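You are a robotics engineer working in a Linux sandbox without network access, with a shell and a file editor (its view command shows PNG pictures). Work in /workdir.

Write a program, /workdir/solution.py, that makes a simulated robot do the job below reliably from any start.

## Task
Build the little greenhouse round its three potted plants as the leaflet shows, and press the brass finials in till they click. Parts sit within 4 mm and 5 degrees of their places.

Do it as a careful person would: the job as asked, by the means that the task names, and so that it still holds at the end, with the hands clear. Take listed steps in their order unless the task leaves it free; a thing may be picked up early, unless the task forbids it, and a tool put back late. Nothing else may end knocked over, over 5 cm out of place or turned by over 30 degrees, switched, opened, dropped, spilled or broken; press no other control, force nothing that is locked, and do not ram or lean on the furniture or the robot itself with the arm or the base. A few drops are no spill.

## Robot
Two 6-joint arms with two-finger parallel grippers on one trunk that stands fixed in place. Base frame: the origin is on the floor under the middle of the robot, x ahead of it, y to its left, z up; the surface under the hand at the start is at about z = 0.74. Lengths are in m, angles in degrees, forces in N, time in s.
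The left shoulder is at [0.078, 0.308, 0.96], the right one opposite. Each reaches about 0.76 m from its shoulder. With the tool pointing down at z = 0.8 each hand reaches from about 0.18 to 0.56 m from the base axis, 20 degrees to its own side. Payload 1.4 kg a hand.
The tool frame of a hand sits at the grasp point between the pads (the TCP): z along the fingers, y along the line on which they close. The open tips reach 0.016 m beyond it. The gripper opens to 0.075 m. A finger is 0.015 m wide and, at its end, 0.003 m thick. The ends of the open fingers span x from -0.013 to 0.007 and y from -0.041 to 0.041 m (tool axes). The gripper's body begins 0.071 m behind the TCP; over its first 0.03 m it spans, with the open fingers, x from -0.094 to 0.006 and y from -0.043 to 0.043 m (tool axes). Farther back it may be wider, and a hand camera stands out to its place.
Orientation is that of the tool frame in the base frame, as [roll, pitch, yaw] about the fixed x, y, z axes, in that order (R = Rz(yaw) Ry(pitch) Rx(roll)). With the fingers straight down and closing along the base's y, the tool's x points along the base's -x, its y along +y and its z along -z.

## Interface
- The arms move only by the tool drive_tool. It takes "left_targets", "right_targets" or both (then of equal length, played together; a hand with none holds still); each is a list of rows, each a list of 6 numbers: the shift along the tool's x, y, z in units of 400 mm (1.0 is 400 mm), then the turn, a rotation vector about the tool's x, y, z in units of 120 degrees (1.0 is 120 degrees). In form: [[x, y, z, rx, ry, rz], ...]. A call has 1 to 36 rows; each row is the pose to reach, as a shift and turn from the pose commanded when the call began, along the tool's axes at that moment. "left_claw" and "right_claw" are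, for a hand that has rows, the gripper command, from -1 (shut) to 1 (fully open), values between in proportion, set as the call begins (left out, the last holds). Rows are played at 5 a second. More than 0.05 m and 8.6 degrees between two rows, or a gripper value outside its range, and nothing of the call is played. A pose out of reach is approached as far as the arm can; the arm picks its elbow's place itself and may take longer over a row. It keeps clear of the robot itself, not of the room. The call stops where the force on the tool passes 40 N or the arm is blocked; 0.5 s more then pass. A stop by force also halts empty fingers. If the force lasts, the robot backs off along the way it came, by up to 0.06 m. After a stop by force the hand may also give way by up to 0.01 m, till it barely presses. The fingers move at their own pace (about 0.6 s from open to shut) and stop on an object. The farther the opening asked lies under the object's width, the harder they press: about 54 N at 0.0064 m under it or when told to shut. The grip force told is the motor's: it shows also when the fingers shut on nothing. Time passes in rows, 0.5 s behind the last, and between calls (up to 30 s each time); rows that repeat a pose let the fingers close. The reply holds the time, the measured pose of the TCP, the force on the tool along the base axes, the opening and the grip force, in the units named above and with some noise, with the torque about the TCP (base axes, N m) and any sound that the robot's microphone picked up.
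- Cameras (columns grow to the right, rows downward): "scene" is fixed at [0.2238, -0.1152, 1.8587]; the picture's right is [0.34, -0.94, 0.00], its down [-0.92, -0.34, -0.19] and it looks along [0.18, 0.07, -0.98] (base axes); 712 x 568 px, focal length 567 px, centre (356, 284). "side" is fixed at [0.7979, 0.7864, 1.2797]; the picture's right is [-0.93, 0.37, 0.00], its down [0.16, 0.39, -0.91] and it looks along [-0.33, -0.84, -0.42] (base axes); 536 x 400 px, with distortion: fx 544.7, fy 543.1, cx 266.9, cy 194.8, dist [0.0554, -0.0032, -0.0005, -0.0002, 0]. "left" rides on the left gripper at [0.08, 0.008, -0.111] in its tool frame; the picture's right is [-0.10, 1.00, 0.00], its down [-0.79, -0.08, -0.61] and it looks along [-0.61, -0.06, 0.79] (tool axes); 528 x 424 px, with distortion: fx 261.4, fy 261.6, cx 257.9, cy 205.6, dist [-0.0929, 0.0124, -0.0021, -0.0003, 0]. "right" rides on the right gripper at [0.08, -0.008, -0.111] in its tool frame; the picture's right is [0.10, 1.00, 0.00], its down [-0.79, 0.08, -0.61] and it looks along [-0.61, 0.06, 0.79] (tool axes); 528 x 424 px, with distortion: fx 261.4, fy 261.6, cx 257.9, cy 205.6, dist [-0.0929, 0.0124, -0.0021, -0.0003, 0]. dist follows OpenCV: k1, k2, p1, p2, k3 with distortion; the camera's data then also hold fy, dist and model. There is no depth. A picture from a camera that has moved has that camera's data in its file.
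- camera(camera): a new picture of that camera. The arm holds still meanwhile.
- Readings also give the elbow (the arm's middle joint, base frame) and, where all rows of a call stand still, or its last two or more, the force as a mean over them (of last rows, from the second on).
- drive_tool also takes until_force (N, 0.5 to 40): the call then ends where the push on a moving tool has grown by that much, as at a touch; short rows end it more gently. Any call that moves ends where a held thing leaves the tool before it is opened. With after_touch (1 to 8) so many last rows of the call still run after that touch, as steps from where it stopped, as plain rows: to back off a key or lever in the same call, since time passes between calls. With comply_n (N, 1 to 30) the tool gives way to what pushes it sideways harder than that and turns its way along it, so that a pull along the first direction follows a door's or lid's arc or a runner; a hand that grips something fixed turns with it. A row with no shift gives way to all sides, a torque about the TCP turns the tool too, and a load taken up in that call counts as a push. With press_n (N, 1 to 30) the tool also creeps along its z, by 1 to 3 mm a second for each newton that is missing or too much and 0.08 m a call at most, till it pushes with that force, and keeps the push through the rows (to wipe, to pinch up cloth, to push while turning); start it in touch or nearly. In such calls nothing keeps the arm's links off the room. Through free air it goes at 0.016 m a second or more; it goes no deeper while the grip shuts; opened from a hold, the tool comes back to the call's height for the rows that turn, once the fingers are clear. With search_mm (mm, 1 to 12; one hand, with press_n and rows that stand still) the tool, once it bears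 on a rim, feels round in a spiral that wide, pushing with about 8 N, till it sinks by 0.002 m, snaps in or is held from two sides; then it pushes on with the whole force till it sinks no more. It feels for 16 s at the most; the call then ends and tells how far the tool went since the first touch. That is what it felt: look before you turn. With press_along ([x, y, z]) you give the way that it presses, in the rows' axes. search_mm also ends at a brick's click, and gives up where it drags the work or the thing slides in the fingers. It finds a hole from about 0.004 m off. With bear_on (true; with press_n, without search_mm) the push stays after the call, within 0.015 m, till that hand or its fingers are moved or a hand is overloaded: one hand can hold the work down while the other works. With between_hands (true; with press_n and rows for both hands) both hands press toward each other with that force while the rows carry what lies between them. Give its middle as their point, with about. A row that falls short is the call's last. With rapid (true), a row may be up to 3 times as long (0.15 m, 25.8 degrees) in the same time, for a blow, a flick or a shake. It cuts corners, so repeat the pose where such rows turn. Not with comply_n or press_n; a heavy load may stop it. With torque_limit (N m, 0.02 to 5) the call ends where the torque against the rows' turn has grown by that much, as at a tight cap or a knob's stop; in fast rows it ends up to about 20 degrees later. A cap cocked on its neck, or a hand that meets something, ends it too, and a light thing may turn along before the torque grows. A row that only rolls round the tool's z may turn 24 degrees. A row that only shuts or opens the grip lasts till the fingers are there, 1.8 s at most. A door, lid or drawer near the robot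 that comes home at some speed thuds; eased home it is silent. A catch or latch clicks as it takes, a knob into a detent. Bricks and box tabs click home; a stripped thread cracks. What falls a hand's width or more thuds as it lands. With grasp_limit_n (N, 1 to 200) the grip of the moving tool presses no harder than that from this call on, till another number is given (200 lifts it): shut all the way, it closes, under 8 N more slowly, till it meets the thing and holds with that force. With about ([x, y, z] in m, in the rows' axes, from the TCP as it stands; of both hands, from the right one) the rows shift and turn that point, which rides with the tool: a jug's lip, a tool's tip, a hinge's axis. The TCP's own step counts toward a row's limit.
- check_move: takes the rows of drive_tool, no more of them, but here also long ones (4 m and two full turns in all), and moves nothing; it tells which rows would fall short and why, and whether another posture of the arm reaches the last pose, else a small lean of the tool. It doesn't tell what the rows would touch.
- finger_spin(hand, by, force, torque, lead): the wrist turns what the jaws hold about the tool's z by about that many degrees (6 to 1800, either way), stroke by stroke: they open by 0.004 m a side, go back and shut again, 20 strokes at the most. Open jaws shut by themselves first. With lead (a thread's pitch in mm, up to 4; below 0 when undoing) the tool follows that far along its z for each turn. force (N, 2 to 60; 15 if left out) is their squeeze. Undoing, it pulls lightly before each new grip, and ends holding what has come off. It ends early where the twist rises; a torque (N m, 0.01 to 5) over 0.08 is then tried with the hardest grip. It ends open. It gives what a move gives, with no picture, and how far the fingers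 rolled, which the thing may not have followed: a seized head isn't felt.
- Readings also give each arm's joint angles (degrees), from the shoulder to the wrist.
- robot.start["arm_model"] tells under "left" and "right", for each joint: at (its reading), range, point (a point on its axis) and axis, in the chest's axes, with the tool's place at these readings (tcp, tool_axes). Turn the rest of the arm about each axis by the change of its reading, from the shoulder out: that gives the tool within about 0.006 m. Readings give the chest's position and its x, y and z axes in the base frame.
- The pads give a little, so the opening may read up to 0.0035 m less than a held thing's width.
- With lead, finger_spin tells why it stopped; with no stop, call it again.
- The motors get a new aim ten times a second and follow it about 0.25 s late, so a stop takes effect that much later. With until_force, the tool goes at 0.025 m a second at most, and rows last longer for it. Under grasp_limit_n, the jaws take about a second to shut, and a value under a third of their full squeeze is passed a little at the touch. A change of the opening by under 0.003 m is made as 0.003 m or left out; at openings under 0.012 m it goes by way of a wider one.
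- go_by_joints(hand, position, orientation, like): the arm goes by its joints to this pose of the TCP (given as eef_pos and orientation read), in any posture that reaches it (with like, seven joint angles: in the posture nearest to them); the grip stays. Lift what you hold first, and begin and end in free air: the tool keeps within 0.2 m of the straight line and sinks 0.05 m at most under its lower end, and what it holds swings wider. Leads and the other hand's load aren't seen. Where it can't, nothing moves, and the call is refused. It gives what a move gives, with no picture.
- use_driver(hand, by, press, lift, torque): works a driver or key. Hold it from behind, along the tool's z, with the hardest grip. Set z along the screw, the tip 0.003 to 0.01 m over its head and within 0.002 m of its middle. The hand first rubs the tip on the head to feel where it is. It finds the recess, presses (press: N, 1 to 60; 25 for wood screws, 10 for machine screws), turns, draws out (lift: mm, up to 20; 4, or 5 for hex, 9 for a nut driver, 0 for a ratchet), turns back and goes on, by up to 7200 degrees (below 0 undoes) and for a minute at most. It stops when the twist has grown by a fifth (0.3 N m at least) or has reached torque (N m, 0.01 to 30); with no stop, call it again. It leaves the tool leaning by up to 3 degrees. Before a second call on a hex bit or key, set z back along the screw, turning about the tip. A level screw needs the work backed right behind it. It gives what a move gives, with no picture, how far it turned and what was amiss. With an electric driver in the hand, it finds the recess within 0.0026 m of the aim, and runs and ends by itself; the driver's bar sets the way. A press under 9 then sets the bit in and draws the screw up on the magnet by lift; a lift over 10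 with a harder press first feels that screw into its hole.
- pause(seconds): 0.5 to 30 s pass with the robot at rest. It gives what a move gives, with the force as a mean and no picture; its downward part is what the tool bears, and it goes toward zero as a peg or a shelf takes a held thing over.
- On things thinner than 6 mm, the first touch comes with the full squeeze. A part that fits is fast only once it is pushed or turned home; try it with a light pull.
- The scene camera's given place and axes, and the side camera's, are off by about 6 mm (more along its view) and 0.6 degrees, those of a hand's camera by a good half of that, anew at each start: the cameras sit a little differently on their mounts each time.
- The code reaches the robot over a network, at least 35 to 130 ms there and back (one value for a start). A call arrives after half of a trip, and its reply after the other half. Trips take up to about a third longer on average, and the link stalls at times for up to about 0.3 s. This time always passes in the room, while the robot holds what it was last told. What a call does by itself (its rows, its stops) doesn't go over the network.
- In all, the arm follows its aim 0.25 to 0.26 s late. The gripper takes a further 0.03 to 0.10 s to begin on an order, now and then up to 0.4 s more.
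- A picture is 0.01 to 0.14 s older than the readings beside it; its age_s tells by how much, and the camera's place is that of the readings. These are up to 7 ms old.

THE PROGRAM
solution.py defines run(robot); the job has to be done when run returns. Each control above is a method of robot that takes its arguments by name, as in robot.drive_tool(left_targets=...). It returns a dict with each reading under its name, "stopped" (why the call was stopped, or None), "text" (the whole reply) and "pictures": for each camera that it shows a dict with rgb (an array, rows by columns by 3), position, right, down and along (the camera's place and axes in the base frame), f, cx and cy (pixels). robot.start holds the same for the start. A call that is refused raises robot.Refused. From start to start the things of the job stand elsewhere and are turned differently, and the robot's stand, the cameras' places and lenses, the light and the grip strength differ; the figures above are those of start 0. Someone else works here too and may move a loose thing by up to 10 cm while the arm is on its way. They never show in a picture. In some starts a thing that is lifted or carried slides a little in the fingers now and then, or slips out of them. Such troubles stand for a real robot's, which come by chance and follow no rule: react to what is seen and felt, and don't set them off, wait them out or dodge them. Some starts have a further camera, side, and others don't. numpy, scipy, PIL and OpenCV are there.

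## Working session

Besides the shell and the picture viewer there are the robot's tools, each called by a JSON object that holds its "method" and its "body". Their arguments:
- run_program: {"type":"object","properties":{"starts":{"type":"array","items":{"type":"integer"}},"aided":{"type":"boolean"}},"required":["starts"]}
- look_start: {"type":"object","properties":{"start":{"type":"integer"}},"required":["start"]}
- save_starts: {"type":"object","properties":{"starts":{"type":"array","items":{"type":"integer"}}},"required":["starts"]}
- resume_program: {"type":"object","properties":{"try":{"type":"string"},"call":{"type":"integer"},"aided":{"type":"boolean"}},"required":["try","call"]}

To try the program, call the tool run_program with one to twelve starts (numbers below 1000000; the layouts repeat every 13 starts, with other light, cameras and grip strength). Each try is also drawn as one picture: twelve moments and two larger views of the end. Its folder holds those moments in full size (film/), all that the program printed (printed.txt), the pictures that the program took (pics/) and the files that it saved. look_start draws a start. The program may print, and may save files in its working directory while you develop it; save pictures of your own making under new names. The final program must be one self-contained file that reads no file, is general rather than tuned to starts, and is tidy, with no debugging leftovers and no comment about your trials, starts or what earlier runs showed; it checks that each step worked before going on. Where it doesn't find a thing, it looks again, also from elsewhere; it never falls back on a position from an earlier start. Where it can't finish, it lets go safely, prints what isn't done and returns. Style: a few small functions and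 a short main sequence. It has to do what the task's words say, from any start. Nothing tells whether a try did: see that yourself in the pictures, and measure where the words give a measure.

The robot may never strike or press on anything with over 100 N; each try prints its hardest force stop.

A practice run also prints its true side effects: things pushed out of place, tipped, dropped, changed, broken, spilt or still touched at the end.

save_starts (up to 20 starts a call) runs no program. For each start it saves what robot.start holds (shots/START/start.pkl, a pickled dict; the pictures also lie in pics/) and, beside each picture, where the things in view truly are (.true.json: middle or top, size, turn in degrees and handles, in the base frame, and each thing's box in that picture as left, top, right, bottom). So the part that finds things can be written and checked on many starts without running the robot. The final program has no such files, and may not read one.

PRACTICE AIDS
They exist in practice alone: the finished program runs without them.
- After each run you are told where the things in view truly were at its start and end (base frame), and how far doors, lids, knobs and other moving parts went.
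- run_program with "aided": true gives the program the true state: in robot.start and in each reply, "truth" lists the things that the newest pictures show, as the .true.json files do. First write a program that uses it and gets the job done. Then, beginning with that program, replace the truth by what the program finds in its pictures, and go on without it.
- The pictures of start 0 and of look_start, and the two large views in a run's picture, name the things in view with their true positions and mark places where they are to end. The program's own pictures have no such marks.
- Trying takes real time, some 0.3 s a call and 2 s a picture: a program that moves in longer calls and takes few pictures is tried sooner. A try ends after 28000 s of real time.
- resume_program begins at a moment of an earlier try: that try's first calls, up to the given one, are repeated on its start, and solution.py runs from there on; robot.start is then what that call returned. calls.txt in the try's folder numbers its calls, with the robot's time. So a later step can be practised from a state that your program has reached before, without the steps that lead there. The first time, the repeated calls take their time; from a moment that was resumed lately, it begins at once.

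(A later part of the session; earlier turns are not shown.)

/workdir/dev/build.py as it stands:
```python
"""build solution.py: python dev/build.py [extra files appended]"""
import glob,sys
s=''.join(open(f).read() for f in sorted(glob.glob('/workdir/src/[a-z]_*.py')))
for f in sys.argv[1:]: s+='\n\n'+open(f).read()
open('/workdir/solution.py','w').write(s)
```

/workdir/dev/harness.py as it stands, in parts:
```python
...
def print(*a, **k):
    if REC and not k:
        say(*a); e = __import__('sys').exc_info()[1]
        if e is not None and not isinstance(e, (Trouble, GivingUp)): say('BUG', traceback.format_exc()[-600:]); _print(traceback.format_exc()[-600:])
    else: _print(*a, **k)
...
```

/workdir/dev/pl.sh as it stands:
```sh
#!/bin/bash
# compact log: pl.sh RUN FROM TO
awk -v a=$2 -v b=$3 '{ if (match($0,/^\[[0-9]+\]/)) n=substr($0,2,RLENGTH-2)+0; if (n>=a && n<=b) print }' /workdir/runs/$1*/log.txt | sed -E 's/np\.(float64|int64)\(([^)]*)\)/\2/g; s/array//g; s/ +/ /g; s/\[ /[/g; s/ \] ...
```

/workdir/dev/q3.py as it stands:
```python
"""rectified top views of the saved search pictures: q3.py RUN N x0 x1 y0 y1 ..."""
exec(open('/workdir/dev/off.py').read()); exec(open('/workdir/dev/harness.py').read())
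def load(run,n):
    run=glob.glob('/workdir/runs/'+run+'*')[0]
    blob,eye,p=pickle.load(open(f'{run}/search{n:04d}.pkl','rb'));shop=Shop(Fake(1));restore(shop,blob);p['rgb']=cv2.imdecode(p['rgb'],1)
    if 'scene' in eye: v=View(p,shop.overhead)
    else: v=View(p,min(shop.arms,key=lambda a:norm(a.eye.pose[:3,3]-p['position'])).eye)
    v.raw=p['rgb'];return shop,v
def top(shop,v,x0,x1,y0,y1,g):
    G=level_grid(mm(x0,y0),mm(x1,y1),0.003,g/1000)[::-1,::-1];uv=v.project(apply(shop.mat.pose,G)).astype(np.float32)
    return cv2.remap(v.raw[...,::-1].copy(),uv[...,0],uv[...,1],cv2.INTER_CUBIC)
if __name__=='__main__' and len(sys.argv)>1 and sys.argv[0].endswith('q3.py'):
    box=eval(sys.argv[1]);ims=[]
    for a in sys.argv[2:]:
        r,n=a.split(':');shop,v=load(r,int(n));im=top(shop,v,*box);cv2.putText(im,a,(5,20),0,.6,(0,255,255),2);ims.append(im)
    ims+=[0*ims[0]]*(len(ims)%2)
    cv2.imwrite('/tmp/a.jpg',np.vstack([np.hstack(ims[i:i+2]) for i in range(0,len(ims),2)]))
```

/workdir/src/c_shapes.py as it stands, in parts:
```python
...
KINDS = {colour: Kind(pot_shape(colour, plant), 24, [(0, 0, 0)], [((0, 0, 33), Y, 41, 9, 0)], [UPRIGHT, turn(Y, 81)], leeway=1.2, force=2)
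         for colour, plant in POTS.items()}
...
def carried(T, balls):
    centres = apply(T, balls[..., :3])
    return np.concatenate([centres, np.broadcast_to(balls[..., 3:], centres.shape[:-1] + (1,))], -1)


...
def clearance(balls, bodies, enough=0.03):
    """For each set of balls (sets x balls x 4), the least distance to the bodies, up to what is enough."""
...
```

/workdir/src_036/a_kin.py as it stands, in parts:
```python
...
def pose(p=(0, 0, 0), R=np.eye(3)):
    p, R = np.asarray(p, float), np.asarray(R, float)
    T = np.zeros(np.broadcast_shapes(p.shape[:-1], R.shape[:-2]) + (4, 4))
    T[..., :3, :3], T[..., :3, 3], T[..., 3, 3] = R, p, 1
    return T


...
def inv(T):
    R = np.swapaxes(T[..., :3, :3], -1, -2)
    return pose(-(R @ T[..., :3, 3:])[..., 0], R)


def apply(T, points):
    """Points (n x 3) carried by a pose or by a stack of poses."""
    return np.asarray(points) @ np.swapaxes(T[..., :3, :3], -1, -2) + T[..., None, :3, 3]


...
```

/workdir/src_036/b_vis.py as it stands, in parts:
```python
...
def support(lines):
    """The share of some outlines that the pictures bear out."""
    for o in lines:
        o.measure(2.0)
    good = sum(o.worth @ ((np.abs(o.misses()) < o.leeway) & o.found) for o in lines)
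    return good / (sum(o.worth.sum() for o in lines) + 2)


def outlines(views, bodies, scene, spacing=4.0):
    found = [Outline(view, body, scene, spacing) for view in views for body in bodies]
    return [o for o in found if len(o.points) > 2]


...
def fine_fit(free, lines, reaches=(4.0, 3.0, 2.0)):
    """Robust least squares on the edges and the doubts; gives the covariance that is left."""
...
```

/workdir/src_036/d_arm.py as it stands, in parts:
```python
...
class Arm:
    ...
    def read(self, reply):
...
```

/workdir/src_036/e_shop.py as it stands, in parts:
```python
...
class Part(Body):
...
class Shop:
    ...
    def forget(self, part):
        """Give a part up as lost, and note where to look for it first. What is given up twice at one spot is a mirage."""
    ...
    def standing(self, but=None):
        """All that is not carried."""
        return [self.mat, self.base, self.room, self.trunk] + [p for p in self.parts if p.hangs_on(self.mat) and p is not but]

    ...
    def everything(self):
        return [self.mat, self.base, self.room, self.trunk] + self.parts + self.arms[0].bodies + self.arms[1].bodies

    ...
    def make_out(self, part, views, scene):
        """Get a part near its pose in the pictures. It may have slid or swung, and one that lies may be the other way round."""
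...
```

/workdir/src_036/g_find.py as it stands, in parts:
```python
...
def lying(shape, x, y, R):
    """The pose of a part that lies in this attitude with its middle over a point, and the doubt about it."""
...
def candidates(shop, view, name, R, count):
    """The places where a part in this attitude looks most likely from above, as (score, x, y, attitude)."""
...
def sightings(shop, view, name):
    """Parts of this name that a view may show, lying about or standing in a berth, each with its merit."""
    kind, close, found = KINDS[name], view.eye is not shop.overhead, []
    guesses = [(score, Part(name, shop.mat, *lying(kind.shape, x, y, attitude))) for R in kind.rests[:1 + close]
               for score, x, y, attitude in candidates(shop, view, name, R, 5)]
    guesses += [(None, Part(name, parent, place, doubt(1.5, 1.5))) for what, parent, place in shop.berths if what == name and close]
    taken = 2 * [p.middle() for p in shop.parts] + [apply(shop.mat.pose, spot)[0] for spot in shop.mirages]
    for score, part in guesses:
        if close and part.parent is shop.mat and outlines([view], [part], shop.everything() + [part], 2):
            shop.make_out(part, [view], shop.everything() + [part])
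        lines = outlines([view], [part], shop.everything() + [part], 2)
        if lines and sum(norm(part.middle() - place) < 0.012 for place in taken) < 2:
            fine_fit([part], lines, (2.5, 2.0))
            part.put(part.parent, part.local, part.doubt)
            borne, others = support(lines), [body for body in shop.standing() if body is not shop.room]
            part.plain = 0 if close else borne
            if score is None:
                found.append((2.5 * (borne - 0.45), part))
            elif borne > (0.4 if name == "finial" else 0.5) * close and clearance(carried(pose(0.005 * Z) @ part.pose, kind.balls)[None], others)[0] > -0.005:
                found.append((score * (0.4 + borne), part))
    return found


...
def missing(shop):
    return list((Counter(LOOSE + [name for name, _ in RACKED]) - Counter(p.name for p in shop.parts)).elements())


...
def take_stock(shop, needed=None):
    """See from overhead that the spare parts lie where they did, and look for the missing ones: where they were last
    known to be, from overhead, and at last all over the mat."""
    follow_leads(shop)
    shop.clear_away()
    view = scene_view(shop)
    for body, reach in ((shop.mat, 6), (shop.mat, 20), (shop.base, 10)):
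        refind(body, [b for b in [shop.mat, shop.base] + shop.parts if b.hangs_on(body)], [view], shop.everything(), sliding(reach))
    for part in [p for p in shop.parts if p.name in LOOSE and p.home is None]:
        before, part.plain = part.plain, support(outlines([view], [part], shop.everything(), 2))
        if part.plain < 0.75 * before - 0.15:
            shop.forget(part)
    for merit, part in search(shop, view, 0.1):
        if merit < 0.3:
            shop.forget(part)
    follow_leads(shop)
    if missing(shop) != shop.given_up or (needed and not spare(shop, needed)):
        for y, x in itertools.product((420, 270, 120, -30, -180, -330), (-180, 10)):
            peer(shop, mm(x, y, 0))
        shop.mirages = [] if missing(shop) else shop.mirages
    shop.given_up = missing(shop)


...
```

```bash
cd /workdir; cat src/e_shop.py
```

```text
# ---------------------------------------------------------------- the workplace: what is where, looking at it, and getting about in it

STANDOFF = 0.035


class Trouble(Exception):
    """A step did not work as planned; the caller looks again and tries anew."""


class GivingUp(Exception):
    """There is no use in trying on."""


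def sliding(millimetres):
    """The doubt about the base or the mat when it may have slid so far."""
    return doubt((millimetres, millimetres, 0.02), (0.01, 0.01, 0.5 * millimetres))


class Part(Body):
    def __init__(self, name, parent, local, unsure):
        super().__init__(name, KINDS[name].shape)
        self.kind, self.home, self.width = KINDS[name], None, 0.0
        self.shown = self.due = self.plain = 0.0  # share of its edges in the last look, their number, and the share from overhead
        self.put(parent, local, unsure)

    def middle(self):
        return apply(self.pose, self.shape.middle)[0]

    def feet(self):
        return apply(self.local, self.kind.feet)

    def slip(self, millimetres, degrees):
        """The doubt that comes of sliding between the pads, along a rack, or about on what the part stands on."""
        if self.parent.name == "mat" and self.name not in LOOSE and self.local[2, 2] > 0.98:
            return doubt(millimetres * np.array([0.15, 1, 0.15]), degrees * np.array([0.15, 0.4, 0.15]))
        square, pivot = (Y, 0 * Z) if self.parent.name == "hand" else (Z, apply(self.local, self.shape.middle)[0])
        carry = adjoint(inv(self.local) @ pose(pivot))
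        return carry @ doubt(millimetres * (1 - square), degrees * square) @ carry.T

    def unsettle(self, millimetres, degrees):
        self.doubt = self.doubt + self.slip(millimetres, degrees) + doubt(millimetres / 4, degrees / 4)


class Shop:
    def __init__(self, robot):
        self.robot, self.random = robot, np.random.default_rng(0)
        self.arms = [Arm(self, hand) for hand in HANDS]
        for arm in self.arms:
            arm.read(robot.start)
            arm.lens = View(robot.start["pictures"][arm.hand], arm.eye)
        self.mat, self.trunk = Body("mat", mat_shape()), Body("trunk", TRUNK)
        self.base, self.room = Body("base", base_shape(), self.mat), Body("room", surroundings())
        self.base.doubt = sliding(0.5)
        self.parts, self.mirages, self.leads, self.given_up, self.heard, self.overhead = [], [], [], [], "", None
        self.berths = [(name, self.mat, pose(place)) for name, place in RACKED]

    def call(self, control, **arguments):
        try:
            reply = getattr(self.robot, control)(**arguments)
        except self.robot.Refused as reason:
            raise Trouble(f"the robot refuses: {reason}") from None
        for arm in self.arms if control != "camera" else ():
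            arm.read(reply)
        self.heard += str(reply.get("heard") or "")
        return reply

    def forget(self, part):
        """Give a part up as lost, and note where to look for it first. What is given up twice at one spot is a mirage."""
        self.parts.remove(part)
        spot = apply(inv(self.mat.pose), part.middle())[0]
        self.mirages += [spot] * (part.parent is self.mat)
        self.leads.append(spot * (1, 1, 0))
        for arm in self.arms:
            arm.held = None if arm.held is part else arm.held

    def check_holds(self):
        for arm in self.arms:
            if (part := arm.held) and arm.opening < max(part.width - 0.005, 0.0009):
                self.forget(part)
                raise Trouble(f"the {part.name} has slipped out")

    def jolt(self, millimetres):
        """Allow for the base having slid on the mat, and the parts on it having shifted in their play."""
        self.base.doubt = self.base.doubt + sliding(millimetres)
        for part in self.parts:
            if part.parent is self.base:
                part.doubt = part.doubt + doubt((0.4, 0.4, 0.1), 0.2)

    def other(self, arm):
        return self.arms[arm is self.arms[0]]

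    def holder(self):
        return next((arm for arm in self.arms if arm.held), None)

    def standing(self, but=None):
        """All that is not carried."""
        return [self.mat, self.base, self.room, self.trunk] + [p for p in self.parts if p.hangs_on(self.mat) and p is not but]

    def obstacles(self, arm):
        other = self.other(arm)
        return self.standing() + other.bodies + [other.held] * bool(other.held)

    def everything(self):
        return [self.mat, self.base, self.room, self.trunk] + self.parts + self.arms[0].bodies + self.arms[1].bodies

    def picture(self, camera):
        return self.call("camera", camera=camera)["pictures"][camera]

    def view(self, arm):
        return View(self.picture(arm.hand), arm.eye)

    def look(self, arms, wanted=None):
        """Take pictures from these hands, and fit the hands and the parts in sight to them. True if the wanted part shows."""
        views, scene = [self.view(arm) for arm in arms], self.everything()
        movers = [arm for arm in self.arms if arm in arms or (wanted and arm.held is wanted)]
        slopes = [arm.errors.slopes(arm.q, arm.strain) for arm in movers]
        for arm, H in zip(movers, slopes):
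            arm.body.doubt = H @ arm.errors.cov @ H.T + doubt(0.1, 0.02)
        loose, built = ([root] + [p for p in self.parts if p.parent is root and p is not wanted] for root in (self.mat, self.base))
        shaken = self.base.doubt[0, 0] > 0.001 ** 2
        for arm, view in zip(arms, views):
            rough_fit(arm.body, outlines([view], loose + built * (not shaken), scene, 8))
        if shaken:
            rough_fit(self.base, outlines(views, built, scene, 6))
        for arm, view in zip(arms, views):
            fine_fit([arm.body] + [self.base] * bool(shaken), outlines([view], loose + built, scene, 8), (5.0, 3.0))
        if shaken:
            refind(self.base, built, views, scene, sliding(6))
        for arm, view in zip(arms, views):
            if support(outlines([view], loose + built, scene, 8)) < 0.25:
                arm.body.local, view.lost = arm.body.expected, True
        if wanted:
            self.make_out(wanted, views, scene)
        for reaches, spacing in (((3.0,), 6), ((2.0, 1.5), 4)):
            lines = outlines([v for v in views if not v.lost], loose + built, scene, 1.5 * spacing)
            lines += outlines(views, [wanted] * bool(wanted), scene, 0.6 * spacing)
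            parts = [p for p in self.parts if any(o.body is p for o in lines)]
            left = fine_fit([arm.body for arm in movers] + parts + [self.base], lines, reaches)
        self.base.put(self.mat, self.base.local, left[-6:, -6:] + sliding(0.1))
        blocks = [left[i:i + 6, i:i + 6] for i in range(0, len(left), 6)]
        for part in self.parts:
            own = [o for o in lines if o.body is part]
            part.shown, part.due = support(own), sum(o.worth.sum() for o in own)
        for part, rest in zip(parts, blocks[len(movers):]):
            part.put(part.parent, *((part.local, rest + doubt(0.2, 0.2)) if part.shown > 0.35 else (part.expected, part.doubt)))
        for arm, H, rest in zip(movers, slopes, blocks):
            arm.errors.learn(H, arm.body.doubt, rest, twist_of(inv(arm.body.expected) @ arm.body.local))
            arm.update()
        return bool(wanted) and wanted.shown > 0.4

    def make_out(self, part, views, scene):
        """Get a part near its pose in the pictures. It may have slid or swung, and one that lies may be the other way round."""
        middle, unsure, tries = apply(part.local, part.shape.middle)[0], part.doubt, []
        reversible = part.parent is self.mat and part.name in ("finial", "post") and abs(part.local[2, 2]) < 0.5
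        starts = [part.local] + [pose(middle, turn(Z, 180)) @ pose(-middle) @ part.local] * int(reversible)
        swung = []
        if part.parent is self.base:
            starts += [pose(drop * Z) @ part.local for drop in part.kind.drops[1:]]
            part.doubt, lines = doubt(0.6, 0.5), outlines(views, [part], scene, 3)
            fine_fit([part], lines, (3.0, 2.0))
            tries.append((support(lines) + 0.15 * (support(lines) > 0.45), starts[0], part.local, part.doubt))
        if part.parent.name == "hand":
            down = -part.parent.pose[2, :3] * (1, 0, 1)
            swung = [pose(way * down, turn(Y, angle)) @ part.local for way in (0, 0.012) for angle in (0, -18, 18, -40, 40)][1:]
        for wide, enough, some in ((0, 1, starts), (1, 0.72, starts), (1, 0.45, swung)):
            for start in some if max([t[0] for t in tries], default=0) <= enough else ():
                part.put(part.parent, start)
                part.doubt = unsure + wide * part.slip(6, 7)
                for unknown in [part.slip(6, 7) + doubt(0.1, 0.1)] * wide + [unsure + doubt(1.0, 0.7)]:
                    rough_fit(part, outlines(views, [part], scene, 3), unknown)
                for reach in (4.0, 2.5):
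                    lines = outlines(views, [part], scene, 3)
                    fine_fit([part], lines, (reach,))
                tries.append((support(lines) - 0.06 * wide - 0.06 * (some is swung), start, part.local, part.doubt))
        _, part.expected, part.local, part.doubt = max(tries, key=lambda t: t[0])

    def insight(self, arm, part, free):
        """What a look from an arm would tell of some bodies, going by the edges near the feet of a held part."""
        feet, H = apply(part.pose, part.kind.feet), 0
        near = [b for b in [self.base] + self.parts if b.shape.distance(apply(inv(b.pose), feet)).min() < 0.04]
        for o in outlines([arm.lens], near, self.everything(), 6):
            J = np.einsum("ni,nij->nj", o.normal, o.motion(free))
            away = norm(apply(o.body.pose, o.points)[:, None] - feet).min(1)
            H = H + J.T @ (J * (o.worth * o.sure / (1 + (away / 0.03) ** 2))[:, None])
        return H

    def blur(self, arm, T, ways):
        """For each set of joint angles of the other arm, the doubt that a look would leave about the feet of a part held at a pose."""
        part, watcher, blurs = arm.held, self.other(arm), []
        arm.show(arm.ik(T))
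        free, feet = [arm.body, part, watcher.body], apply(part.pose, part.kind.feet)
        known = np.linalg.inv(block_diag(doubt(3, 1), part.slip(3, 4) + doubt(1, 1), doubt(3, 1))) + self.insight(arm, part, free)
        J = np.concatenate([shifts(body.pose, feet) for body in free[:2]], 2) * np.array([1, 1, 0.4])[:, None]
        for q in ways:
            watcher.show(q)
            left = np.linalg.inv(known + self.insight(watcher, part, free))[:12, :12]
            blurs.append(np.sqrt(np.einsum("nij,jk,nik->n", J, left, J).mean()))
        for each in self.arms:
            each.show(each.q)
        return np.array(blurs)

    def gaps(self, arm, q, opening, bodies):
        """How far the arm and its load keep from the bodies, at each set of joint angles."""
        balls, own = arm.balls(q, opening)
        if arm.held:
            balls = np.concatenate([balls, carried(arm.frames(q)[-1] @ arm.held.local, arm.held.kind.balls)], -2)
        return np.minimum(clearance(balls, bodies), own + 0.02)

    def kept_upright(self, arm, ways):
        """These ways with more corners, each turned so that the held pot stands upright there."""
        inner = np.concatenate([np.linspace(ways[:, k], ways[:, k + 1], n + 1, axis=1)[:, 1:] for k, n in enumerate((1, 5, 1))], 1)[:, :-1]
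        T = arm.frames(inner)[-1] @ arm.held.local
        inner = arm.ik(pose(T[..., :3, 3], rot(np.cross(T[..., :3, 2], Z)) @ T[..., :3, :3]) @ inv(arm.held.local))
        ways = np.concatenate([ways[:, :1], inner, ways[:, -1:]], 1)
        halfway = arm.frames((ways[:, 1:] + ways[:, :-1]) / 2)[-1] @ arm.held.local
        return ways[np.all(arm.room(inner) > 2, 1) & np.all(halfway[..., 2, 2] > 0.93, 1)]

    def route(self, arm, goal, opening):
        """Corners of a clear way to the goal: straight if possible, else the shortest among some random raised ones."""
        bodies, start = self.obstacles(arm), arm.q
        ends = self.gaps(arm, np.array([start, goal]), opening, bodies)
        upright = arm.held and arm.held.name in POTS and (arm.frames(np.array([start, goal]))[-1] @ arm.held.local)[:, 2, 2].min() > 0.95
        lift = np.array([0, -1, 0.1, 0.9, 0, 0])
        for spread in (0, 0.05, 0.12, 0.2, 0.3, 0.45, 0.15, 0.3):
            count = 80 if spread else 1
            shares = self.random.uniform((0, 0.7), (0.3, 1), (count, 2))[..., None]
            vias = start + shares * (goal - start) + spread * self.random.normal(size=(count, 2, 6))
            vias += (0.35 + spread) * bool(spread) * self.random.uniform(size=(count, 2, 1)) * lift
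            vias = np.clip(vias, np.minimum(LOW + 0.12, np.minimum(start, goal)), np.maximum(HIGH - 0.12, np.maximum(start, goal)))
            ways = np.concatenate([np.broadcast_to(start, (count, 1, 6)), vias, np.broadcast_to(goal, (count, 1, 6))], 1)
            ways = self.kept_upright(arm, ways) if upright else ways
            ways = ways[np.argsort(norm(np.diff(ways, axis=1) * (1, 1, 1, 0.6, 0.5, 0.3)).sum(1))]
            for some in (ways[i:i + 8] for i in range(0, len(ways), 8)):
                counts = [14] + [26 // (ways.shape[1] - 3)] * (ways.shape[1] - 3) + [14]
                q = np.concatenate([np.linspace(some[:, k], some[:, k + 1], n, axis=1) for k, n in enumerate(counts)], 1)
                tips = fk(arm.hand, q)[..., :3, 3]
                gone, ahead = tips - tips[:, :1], tips - tips[:, -1:]
                needed = np.minimum(ends[0] + 0.2 * norm(gone), ends[1] + 0.2 * norm(ahead)) - 0.003
                lowest = np.minimum(tips[:, :1, 2] + 0.5 * norm(gone[..., :2]), tips[:, -1:, 2] + 0.5 * norm(ahead[..., :2])) - 0.01
                clear = np.all((tips[..., 2] > np.minimum(lowest, MAT_TOP + 0.09)) & (q[..., 1] > min(start[1], goal[1], 0) - 0.2), 1)
                clear[clear] = np.all(self.gaps(arm, q[clear], opening, bodies) >= np.minimum(needed[clear], 0.022), 1) if clear.any() else False
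                if clear.any():
                    return some[clear.argmax()]
        return None

    def draw_off(self, arm):
        """Move a hand a little backward or upward, by the way with the most room."""
        T = arm.body.pose
        ways = np.array([unit(k * Z - (1 - k) * T[:3, 2] + 1e-6) for k in (0.5, 0.75, 0.25, 1, 0)])
        q = arm.ik(pose(ways[:, None] * STANDOFF * np.array([0.2, 0.45, 0.7, 1])[:, None]) @ T)
        gaps = self.gaps(arm, q, arm.opening, self.obstacles(arm))
        way = ways[(gaps.min(1) + 0.1 * gaps.mean(1) + 0.002 * np.minimum(arm.room(q).min(1) - 2, 0)).argmax()]
        arm.line(pose(STANDOFF * way) @ T, 0.007)

    def go(self, arm, goal, opening=None, alone=False):
        """Bring an arm to these joint angles, with the other one out of the way if need be."""
        other, width = self.other(arm), max(arm.opening, opening or 0)
        movable = not (alone or other.held)
        if movable and self.gaps(arm, goal[None], width, other.bodies)[0] < 0.025:
            self.park(other)
        if self.gaps(arm, arm.q[None], width, self.obstacles(arm))[0] < 0.008:
            self.draw_off(arm)
        corners = self.route(arm, goal, width)
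        if corners is None and movable:
            self.park(other)
            corners = self.route(arm, goal, width)
        if corners is None:
            self.draw_off(arm)
            corners = self.route(arm, goal, width)
        if corners is None or not arm.travel(corners, opening):
            arm.shunned.append(arm.frames(goal)[-1])
            raise Trouble(f"no clear way for the {arm.hand} arm")

    def resting(self, arm):
        return np.radians([55 * SIDE[arm.hand], 0, -5, 75, 0, 0])

    def park(self, arm):
        if norm(arm.q - self.resting(arm)) > 0.15:
            self.go(arm, self.resting(arm), alone=True)

    def clear_away(self):
        """Park both arms, the one with more room first."""
        for arm in sorted(self.arms, key=lambda a: -SIDE[a.hand] * a.body.pose[1, 3]):
            self.park(arm)

    def watch(self, arm, points, keep_off=(), near=0.2, steep=0.6, judge=None):
        """Bring an arm's camera to where it sees the points best, clear of the given bodies. A judge may add costs of its own."""
        count, middle = 15000, points.mean(0)
        back = turn(Z, self.random.uniform(0, 360, count)) @ turn(Y, self.random.uniform(5, 80, count)) @ Z
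        side = unit(np.cross(Z, back))
        aimed = np.stack([side, np.cross(-back, side), -back], -1) @ turn(Z, self.random.uniform(-180, 180, count)) @ turn(X, -19)
        q = np.vstack([arm.q, arm.ik(pose(middle + back * self.random.uniform(near, near + 0.18, (count, 1)), aimed) @ inv(arm.eye.local))])
        q = q[((arm.room(q) > 6) & (np.abs(q[:, 4]) < 1.1)) | (np.arange(len(q)) == 0)][:1000]
        balls, own = arm.balls(q, 0.0)
        clear = (own > 0.01) & (clearance(balls, self.standing() + list(keep_off), 0.04) > 0.03)
        if not clear.any():
            return False
        q = q[clear]
        tools = arm.frames(q)[-1]
        eyes = tools @ arm.eye.local
        seen = apply(inv(eyes), points)
        framed = (np.abs(seen[..., 0]) < 0.75 * seen[..., 2]) & (np.abs(seen[..., 1] + 0.38 * seen[..., 2]) < 0.32 * seen[..., 2])
        costs = 6 * norm(seen).mean(1) + 4 * (1 - framed.mean(1)) + 0.25 * norm(q - arm.q) + 0.4 * (norm(q - arm.q) > 0) + 2 * arm.qualms(tools)
        costs += 1.5 * (unit(eyes[:, :3, 3] - middle)[:, 2] - steep) ** 2
        best = np.argsort(costs)[:60]
        for i in best:
            rays = points - eyes[i, :3, 3]
            costs[i] += 4 * np.mean(cast(self.standing() + list(keep_off), eyes[i, :3, 3], unit(rays))[0] < norm(rays) - 0.02)
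        best = best[np.argsort(costs[best])[:24]]
        goal = q[best[(costs[best] + (judge(q[best]) if judge else 0)).argmin()]]
        if norm(goal - arm.q) > 0:
            self.go(arm, goal, 0.0)
        return True
```

```bash
cd /workdir; cat > dev/q14.py <<'E'
"""q14.py name RUN:N ... candidates of a name in saved search pictures"""
exec(open('/workdir/dev/q3.py').read().split("if __name__")[0])
name=sys.argv[1];ims=[]
for a in sys.argv[2:]:
    r,n=a.split(':');shop,v=load(r,int(n));eye=apply(inv(shop.mat.pose),v.eye.pose[:3,3])[0];print(a,v.eye.name,missing(shop),(eye*1000).round(),'mirages',np.round(np.array(shop.mirages)*1000).tolist())
    kind=KINDS[name];close=v.eye is not shop.overhead
    for k,R0 in enumerate(kind.rests[:1+close]):
      for score,x,y,R in candidates(shop,v,name,R0,2):
        part=Part(name,shop.mat,*lying(kind.shape,x,y,R));z0=part.local[2,3]
        if close and outlines([v],[part],shop.everything()+[part],2): shop.make_out(part,[v],shop.everything()+[part])
        lines=outlines([v],[part],shop.everything()+[part],2)
        if lines: fine_fit([part],lines,(2.5,2.))
        others=[b for b in shop.standing() if b is not shop.room];R=part.local
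        print('  rest',k,'%.2f (%.0f,%.0f) z0 %.0f ->'%(score,x*1000,y*1000,z0*1000),(apply(part.local,kind.shape.middle)[0]*1000).round(),'borne %.2f n %d'%(support(lines),sum(len(o.points) for o in lines)),'clear %.1f'%(1000*clearance(carried(pose(0.005*Z)@part.pose,kind.balls)[None],others)[0]))
    ims.append(cv2.resize(v.raw[...,::-1],(528,424)))
ims+=[0*ims[0]]*(len(ims)%2)
cv2.imwrite('/tmp/a.jpg',np.vstack([np.hstack(ims[i:i+2]) for i in range(0,len(ims),2)]))
E
python dev/q14.py yellow 036_start51:39 036_start51:43 036_start51:63 036_start51:155 036_start51:173 036_start51:230
```

```text
036_start51:39 scene ['yellow'] [-492.  122. 1416.] mirages []
  rest 0 0.24 (-236,-56) z0 -9 -> [-234.  -55.   21.] borne 0.80 n 111 clear 2.3
  rest 0 0.17 (-142,206) z0 0 -> [-143.  206.   29.] borne 0.11 n 90 clear -3.0
036_start51:43 eye ['yellow'] [-286. -248.  100.] mirages [[-234.0, -55.0, 21.0]]
  rest 0 0.14 (-218,-24) z0 -5 -> [-230.  -43.   17.] borne 0.61 n 194 clear -2.7
  rest 0 0.14 (-242,542) z0 -9 -> [-242.  542.   21.] borne 0.00 n 42 clear 30.0
  rest 1 0.25 (-232,-48) z0 6 -> [-232.  -46.   11.] borne 0.46 n 140 clear -0.7
  rest 1 0.24 (-246,-86) z0 6 -> [-237.  -83.   12.] borne 0.20 n 235 clear 3.4
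036_start51:63 eye ['yellow'] [-340.  244.  201.] mirages [[-234.0, -55.0, 21.0]]
  rest 0 0.20 (-178,-296) z0 0 -> [-178. -296.   30.] borne 0.08 n 89 clear 0.5
  rest 0 0.19 (-18,-138) z0 0 -> [ -18. -138.   30.] borne 0.07 n 98 clear 3.0
  rest 1 0.25 (-232,-58) z0 6 -> [-230.  -63.   11.] borne 0.69 n 88 clear 2.1
  rest 1 0.23 (-246,-26) z0 6 -> [-237.  -24.   11.] borne 0.27 n 135 clear 6.4
036_start51:155 eye ['yellow'] [-216. -302.  175.] mirages [[-234.0, -55.0, 21.0], [-230.0, -63.0, 11.0]]
  rest 0 0.23 (-70,286) z0 0 -> [-70. 286.  30.] borne 0.05 n 55 clear 3.0
  rest 0 0.19 (-64,300) z0 0 -> [-64. 300.  30.] borne 0.38 n 62 clear 3.0
  rest 1 0.27 (-232,-56) z0 6 -> [-234.  -43.   11.] borne 0.68 n 102 clear 3.9
  rest 1 0.23 (-30,438) z0 6 -> [-31. 438.  11.] borne 0.21 n 22 clear 9.6
036_start51:173 eye ['yellow'] [-263.  -64.  298.] mirages [[-234.0, -55.0, 21.0], [-230.0, -63.0, 11.0], [-234.0, -43.0, 11.0], [-234.0, -55.0, 21.0]]
  rest 0 0.32 (-234,-56) z0 -9 -> [-234.  -55.   21.] borne 0.98 n 136 clear 2.3
  rest 0 0.25 (184,404) z0 -9 -> [184. 404.  20.] borne 0.09 n 47 clear 22.1
  rest 1 0.26 (160,380) z0 10 -> [160. 380.  15.] borne 0.00 n 25 clear -1.4
  rest 1 0.26 (166,398) z0 6 -> [166. 398.  11.] borne 0.00 n 25 clear 5.2
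036_start51:230 eye ['yellow'] [-214. -248.  226.] mirages [[-234.0, -55.0, 21.0]]
  rest 0 0.27 (-232,-58) z0 -9 -> [-234.  -55.   21.] borne 0.85 n 189 clear 2.2
  rest 0 0.20 (-270,-148) z0 -9 -> [-270. -152.   20.] borne 0.12 n 188 clear 30.0
  rest 1 0.34 (-234,-54) z0 6 -> [-233.  -48.   11.] borne 0.38 n 100 clear 2.6
  rest 1 0.28 (-274,-142) z0 6 -> [-277. -142.   11.] borne 0.22 n 180 clear 30.0
```

View /tmp/a.jpg

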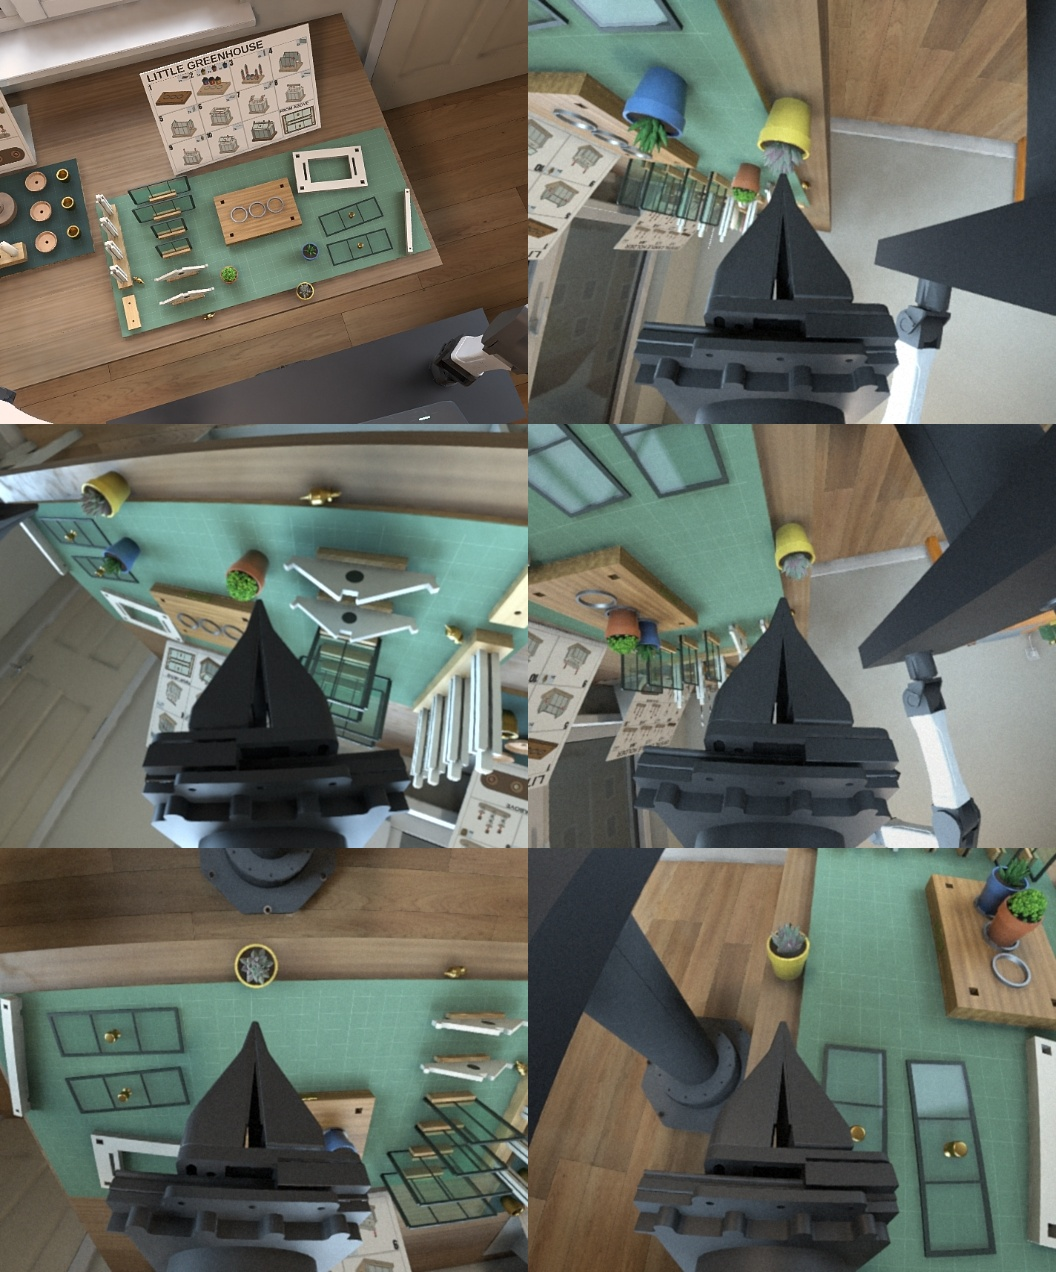

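```bash
cd /workdir; python - <<'E'
s=open('src/g_find.py').read()
s=s.replace("""                found.append((score * (0.4 + borne), part))""","""                found.append((score * (0.4 + borne) + 0.5 * max(borne - 0.7, 0) * (name != "finial"), part))""")
s=s.replace("""        if merit < 0.3:
            shop.forget(part)
""","""        if merit < 0.3:
            shop.forget(part)
            shop.berths.append((part.name, shop.mat, part.local))
""")
open('src/g_find.py','w').write(s)
E
sh dev/pl.sh 036_start51 278 300 | cut -c1-210; sh dev/pl.sh 036_start18 74 95 | cut -c1-210; cat dev/z.py | head
```

```text
[278] stock ea 0.87 ri 0.84 ro 0.97 ro 0.98 fi 0.62 fi 0.49
[278] pick cost 7.8
[278] take ('finial', 'left', 'at', ([-227.7, 176.8, -3.1]), 'tilt', 8.0, 'w', 4.0, ([-12.4, 0 , 1.6]))
[281] look l [1. 1.4 0.3] finial 0.43 [0 0.2 27.7 175.4 0 0.1]
[284] stock ea 0.87 ri 0.84 ro 0.97 ro 0.98 fi 0.63 fi 0.43
[284] pick cost 9.6
[284] take ('finial', 'right', 'at', ([-222.7, 203.9, -3.1]), 'tilt', 8.0, 'w', 34.0, ([-11.9, -1.6, 17.]))
[289] look r [1.8 -2.1 -2.9] finial 0.27 [0 0 34. -180 0 0]
[290] look r [0 0 0] finial 0.33 [0 0 34. -180 0 0]
[290] A setback: the finial is not where it was seen.
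[290] peer (['finial'], ([-224.5, 187.]))
[293] look l [1.4 -0.6 1.2] 
[294] search eye ['finial'] [('finial', 0.49, [-227.0, 206.0, -3.0])]
[79] stock ea 0.87 ri 0.95 ro 0.96 bl 0.88 ye 0.90 fi 0.83 fi 0.56 ro 0.84
[79] pick cost 1.6
[79] take ('blue', 'right', 'at', ([-142.4, -215.2, 0.3]), 'tilt', 30.0, 'w', 41.0, ([-0.9, 3.4, 39.1]))
[82] look r [0.5 -1.3 -0.2] blue 0.00 [0 0 0 0 0 0]
[83] look r [0 -0.1 0] blue 0.00 [0 0 0 0 0 0]
[83] A setback: the blue is not where it was seen.
[83] peer (['blue'], ([-142.3, -215.4]))
[86] look r [-1. 0.3 2.1] 
[87] search eye ['blue'] [('blue', 0.57, [-127.0, -148.0, -0.0])]
[90] stock ea 0.87 ri 0.94 ro 0.96 ye 0.88 fi 0.82 fi 0.55 ro 0.85 bl 0.81
[90] pick cost 1.5
[90] take ('blue', 'left', 'at', ([-126.9, -147.9, 0]), 'tilt', 22.0, 'w', 41.0, ([-0.7, 2.6, 39.5]))
[93] look l [2.8 3.2 -2.7] blue 0.79 [0 -0.1 0 0.1 0 -0.2]
[95] look l [0.9 1.9 -1.1] blue 0.81 [0 0 0 0 -0.1 0.1]
"""zoomed crops round the wanted part after the look: z.py RUN N... ; raw left, overlay right"""
exec(open('/workdir/dev/rp.py').read().split("if __name__=='__main__':\n    run=")[0])
run=glob.glob('/workdir/runs/'+sys.argv[1]+'*')[0];tiles=[];S=380
for n in map(int,sys.argv[2:]):
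    shop,views,part=replay(run,n)
    for v in views:
        uv=v.project(apply(part.pose,np.vstack([part.shape.middle,part.kind.feet])[1:]));c=np.clip(uv.mean(0),(60,60),(468,364));h=int(np.clip(np.abs(uv-c).max()*1.5,45,150))
        o=overlay(v,[shop.base]+shop.parts,shop.everything(),4);r=cv2.resize(np.clip(v.raw[...,::-1],0,255).astype(np.uint8),None,fx=4,fy=4,interpolation=cv2.INTER_CUBIC)
        for im in (r,o):
            t=cv2.resize(cv2.getRectSubPix(im,(8*h,8*h),tuple(c*4)),(S,S),interpolation=cv2.INTER_AREA);cv2.putText(t,str(n),(5,20),0,.6,(0,255,255),2);tiles.append(t)
```

```bash
cd /workdir; python dev/build.py dev/harness.py; python dev/z.py 036_start51 281 289; sh dev/pl.sh 036_start51 294 320 | cut -c1-170
```

```text
281 finial 0.43 [(np.float64(0.37), 37)] [ -0.    0.2  27.7 175.4  -0.    0.1] 0.6s
289 finial 0.27 [(np.float64(0.16), 37)] [  -0.    0.   34. -180.    0.   -0.] 0.4s
[294] search eye ['finial'] [('finial', 0.49, [-227.0, 206.0, -3.0])]
[301] stock ea 0.86 ri 0.84 ro 0.97 ro 0.98 fi 0.61 fi 0.40
[301] pick cost 9.9
[301] take ('finial', 'left', 'at', ([-226.8, 205.7, -2.9]), 'tilt', 8.0, 'w', 4.0, ([-12.4, 0 , -1.6]))
[304] look l [1.5 -0.7 0.8] finial 0.47 [0 0.2 2. 2.2 0 0]
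[306] look l [0.2 0.3 0] finial 0.55 [0 0.1 0.2 0 0 0]
[308] look l [0.2 -0.2 0.5] finial 0.50 [0 0 0 -0.1 0 0]
[309] settle True 0 [1.6 -0.5 0.9] [0 -0.4 0.1] n 0.9 bend 119
[310] grip 200 op 2.2 [0.9 -0.3 -0.3 -0.1 -0.4 0.1] q [-9. 27. 43. 19. -8. -105.]
[311] set_down ('left', ([412.2, 38.6, 754.9]))
[314] look l [1.6 -0.2 -0.6] finial 0.87 [-1.8 0 1.4 0 -2.3 0.1]
[318] sink False 3 [[-2.7, 1.5, -2.2]] F [1.4 -1. 4.3]
```

View /tmp/a.jpg

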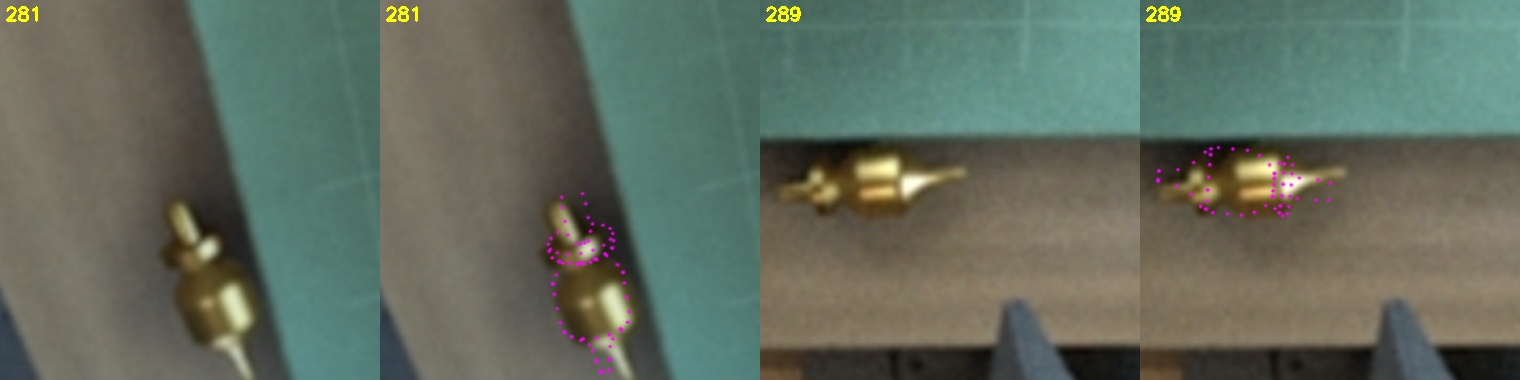

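```bash
cd /workdir; sed -n 150,328p src/b_vis.py
```

```text
        x, y = np.clip(x, -3, 3), np.clip(y, -3, 3)
        bent = [x * radial + 2 * p1 * x * y + p2 * (r2 + 2 * x * x), y * radial + p1 * (r2 + 2 * y * y) + 2 * p2 * x * y]
        return np.stack(bent, -1) * self.focal + self.centre

    def rays(self, uv):
        flat = ((np.asarray(uv, float) - self.centre) / self.focal).reshape(-1, 1, 2)
        rays = np.c_[cv2.undistortPoints(flat, np.eye(3), self.dist)[:, 0], np.ones(len(flat))]
        return rays / np.linalg.norm(rays, axis=1, keepdims=True) @ self.eye.pose[:3, :3].T

    def inside(self, uv, border=4):
        return np.all((uv > border) & (uv < self.size - 1 - border), -1)


class Outline:
    """Points on the edges of a body that a view should show, with the change of tone expected across them."""

    def __init__(self, view, body, scene, spacing=4.0):
        self.view, self.body = view, body
        T, origin, edges = body.pose, view.eye.pose[:3, 3], body.shape.edges
        ends = apply(T, edges)
        span = ends[:, 1] - ends[:, 0]
        part = np.clip(((origin - ends[:, 0]) * span).sum(1) / np.maximum((span * span).sum(1), 1e-12), 0, 1)
        distance = np.linalg.norm(ends[:, 0] + part[:, None] * span - origin, axis=1)
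        count = np.minimum(np.linalg.norm(span, axis=1) / distance * view.focal[0] / spacing + 0.75, 120).astype(int)
        edge = np.repeat(np.arange(len(edges)), count)
        along = (np.arange(len(edge)) - np.repeat(np.cumsum(count) - count, count) + 0.5) / count[edge]
        points = ends[edge, 0] + along[:, None] * span[edge]
        uv = view.project(points)
        tangent = view.project(points + span[edge] * (0.25 / count[edge])[:, None]) - uv
        length = np.linalg.norm(tangent, axis=1)
        keep = view.inside(uv) & (length > spacing / 20)
        points, uv = points[keep], uv[keep]
        normal = tangent[keep, ::-1] * (-1, 1) / length[keep, None]
        keep, change, sure = self.visible(points, uv, normal, scene) if len(uv) else (np.zeros(0, bool), np.zeros((0, 3)), np.zeros(0))
        self.points, self.normal = apply(inv(T), points[keep]), normal[keep]
        self.change, self.sure = change[keep], sure[keep]
        self.share = 1 / np.maximum(0.5 * (norm(uv[keep, None] - uv[keep]) < 0.9 * spacing).sum(1), 1)
        self.worth = self.sure * self.share
        self.leeway = np.clip(0.0006 * view.focal[0] / norm(points[keep] - origin), 1.2, 2.0)

    def visible(self, points, uv, normal, scene):
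        view, origin = self.view, self.view.eye.pose[:3, 3]
        distance = np.linalg.norm(points - origin, axis=1)
        rays = (points - origin) / distance[:, None]
        aside = view.rays(uv + normal) - view.rays(uv)
        both = np.vstack([rays - 0.25 * aside, rays + 0.25 * aside])
        depth, material, facing = (a.reshape(2, len(uv), *a.shape[1:]) for a in cast(scene, origin, both))
        near = np.minimum(depth, 9) - distance
        off_plane = np.abs(near * (facing * rays).sum(2))
        own = (off_plane < 0.0017 * distance) & (np.abs(near) < 0.06 * distance)
        keep = own.any(0) & (own | (near > 0)).all(0)
        keep &= np.all(material < MATERIAL["clutter"], 0)
        alike = material[0] == material[1]
        keep &= ~alike | ((facing[0] * facing[1]).sum(1) < 0.8) | (off_plane.max(0) > 0.003)
        tone = TONES[material]
        tone[..., 0] += 0.13 * facing[..., 2]
        change = tone[1] - tone[0]
        size = np.linalg.norm(change, axis=1)
        sure = np.where(alike, 0.3, np.where(np.any(material >= MATERIAL["unknown"], 0), 0.5, 1)) * np.clip(size / 0.25, 0.1, 1)
        return keep, change / np.maximum(size, 1e-6)[:, None], sure

    def thinned(self, every):
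        few = copy.copy(self)
        for name in ("points", "normal", "change", "sure", "worth"):
            setattr(few, name, getattr(self, name)[::every])
        return few

    def pixels(self):
        return self.view.project(apply(self.body.pose, self.points))

    def likeness(self, uv):
        """How much the picture looks like each edge at the pixels given for it (points x tries x 2)."""
        step = 1.5 * self.normal[:, None]
        change = sample(self.view.tones, uv + step) - sample(self.view.tones, uv - step)
        size = np.linalg.norm(change, axis=2)
        agree = np.maximum((change * self.change[:, None]).sum(2), 0)
        sure = self.sure[:, None]
        return (sure * agree + (1 - sure) * 0.4 * size) / (size + 0.12)

    def measure(self, reach):
        """Where the picture has each edge, in pixels along its normal, and the weight of that finding."""
        uv, n = self.pixels(), self.normal[:, None]
        offsets = np.arange(-reach - 1, reach + 1.01, 0.5)
        line = uv[:, None] + offsets[:, None] * n
        colour = sum(sample(self.view.rgb, line + k * n[..., ::-1] * (1, -1)) for k in (-1.2, 0, 1.2)) / 3
        slope = np.linalg.norm(colour[:, 2:] - colour[:, :-2], axis=2)
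        before, here, after = slope[:, :-2], slope[:, 1:-1], slope[:, 2:]
        score = self.likeness(line[:, 2:-2]) * ((here >= before) & (here > after)) * here / (here + 3)
        best = (score * np.exp(-(offsets[2:-2] / reach) ** 2)).argmax(1)
        a, b, c, score = (v[np.arange(len(uv)), best] for v in (before, here, after, score))
        found = offsets[2:-2][best] + 0.25 * np.clip((c - a) / np.maximum(2 * b - a - c, 1e-6), -1, 1)
        self.target = (uv * self.normal).sum(1) + found
        self.found, self.weight = score > 0.2, self.share * score ** 2

    def misses(self):
        return self.target - (self.pixels() * self.normal).sum(1)

    def motion(self, free):
        """Pixel motion of the points for a small shift and turn of each free body (points x 2 x unknowns)."""
        points = apply(self.body.pose, self.points)
        uv = self.view.project(points)
        by_shift = np.stack([self.view.project(points + 1e-5 * e) - uv for e in np.eye(3)], -1) / 1e-5
        columns = np.zeros((len(uv), 2, 6 * len(free)))
        for i, body in enumerate(free):
            sign = int(self.body.hangs_on(body)) - int(self.view.eye.hangs_on(body))
            if sign:
                T = body.pose
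                by_turn = np.cross((points - T[:3, 3])[:, None], by_shift)
                columns[..., 6 * i:6 * i + 6] = sign * np.concatenate([by_shift @ T[:3, :3], by_turn @ T[:3, :3]], 2)
        return columns


def support(lines):
    """The share of some outlines that the pictures bear out."""
    for o in lines:
        o.measure(2.0)
    good = sum(o.worth @ ((np.abs(o.misses()) < o.leeway) & o.found) for o in lines)
    return good / (sum(o.worth.sum() for o in lines) + 2)


def outlines(views, bodies, scene, spacing=4.0):
    found = [Outline(view, body, scene, spacing) for view in views for body in bodies]
    return [o for o in found if len(o.points) > 2]


def rough_fit(body, lines, unsure=None):
    """Try poses on a grid within the body's doubt, along the motions that show most, and keep the best."""
    if not lines:
        return
    root = np.linalg.cholesky(body.doubt if unsure is None else unsure)
    motions = [o.motion([body]) @ root for o in lines]
    across = np.vstack([np.einsum("ni,nij->nj", o.normal, m) * np.sqrt(o.worth)[:, None] for o, m in zip(lines, motions)])
    _, spread, modes = np.linalg.svd(across / np.sqrt(sum(o.worth.sum() for o in lines)), full_matrices=False)
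    every = 1 + sum(len(o.points) for o in lines) // 250
    some, best = [(o.thinned(every), m[::every]) for o, m in zip(lines, motions)], np.zeros((1, 6))
    for group, width, most, keep in (((0, 1, 2), 3.0, 11, 40), ((0, 1, 2), 0.18, 2, 6), ((3, 4), 3.0, 8, 3), ((0, 1, 2), 0.5, 3, 1)):
        if max(group) < len(spread):
            steps = [np.linspace(-width, width, 2 * int(min(width * spread[k] / 0.7, most)) + 1) * (width * spread[k] > 0.7) for k in group]
            tries = (best[:, None] + np.stack(np.meshgrid(*steps), -1).reshape(-1, len(group)) @ modes[list(group)]).reshape(-1, 6)
            score = sum(o.likeness(o.pixels()[:, None] + (m @ tries.T).transpose(0, 2, 1)).T @ o.worth for o, m in some)
            best = tries[np.argsort(score * (0.008 * (tries ** 2).sum(1) - 1))[:keep]]
    body.local = body.local @ nudge(root @ best[0])


def fine_fit(free, lines, reaches=(4.0, 3.0, 2.0)):
    """Robust least squares on the edges and the doubts; gives the covariance that is left."""
    prior = np.zeros((6 * len(free),) * 2)
    for i, body in enumerate(free):
        prior[6 * i:6 * i + 6, 6 * i:6 * i + 6] = np.linalg.inv(body.doubt)
    for reach in reaches:
        for o in lines:
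            o.measure(reach)
        slopes = [np.einsum("ni,nij->nj", o.normal, o.motion(free)) for o in lines]
        for scale in (reach / 2, reach / 3, reach / 4):
            H, g = prior.copy(), -prior @ np.concatenate([twist_of(inv(b.expected) @ b.local) for b in free])
            for o, J in zip(lines, slopes):
                miss = o.misses()
                w = o.weight / (1 + (miss / scale) ** 2) * 1.5
                H += J.T @ (J * w[:, None])
                g += J.T @ (miss * w)
            step = np.linalg.solve(H, g)
            for i, body in enumerate(free):
                body.local = body.local @ nudge(step[6 * i:6 * i + 6])
    return np.linalg.inv(H)


def refind(body, riders, views, scene, unsure):
    """Search widely for a body that may have slid. What is found counts only if the pictures bear it out clearly better."""
    known, lines = dict(vars(body)), outlines(views, riders, scene, 6)
    before = support(lines)
    body.put(body.parent, body.local, unsure)
    rough_fit(body, lines)
    for reach in (4.0, 2.0):
        lines = outlines(views, riders, scene, 6)
        fine_fit([body], lines, (reach,))
    if support(lines) > before + 0.1:
        body.put(body.parent, body.local, unsure / 16)
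    else:
        vars(body).update(known)
```

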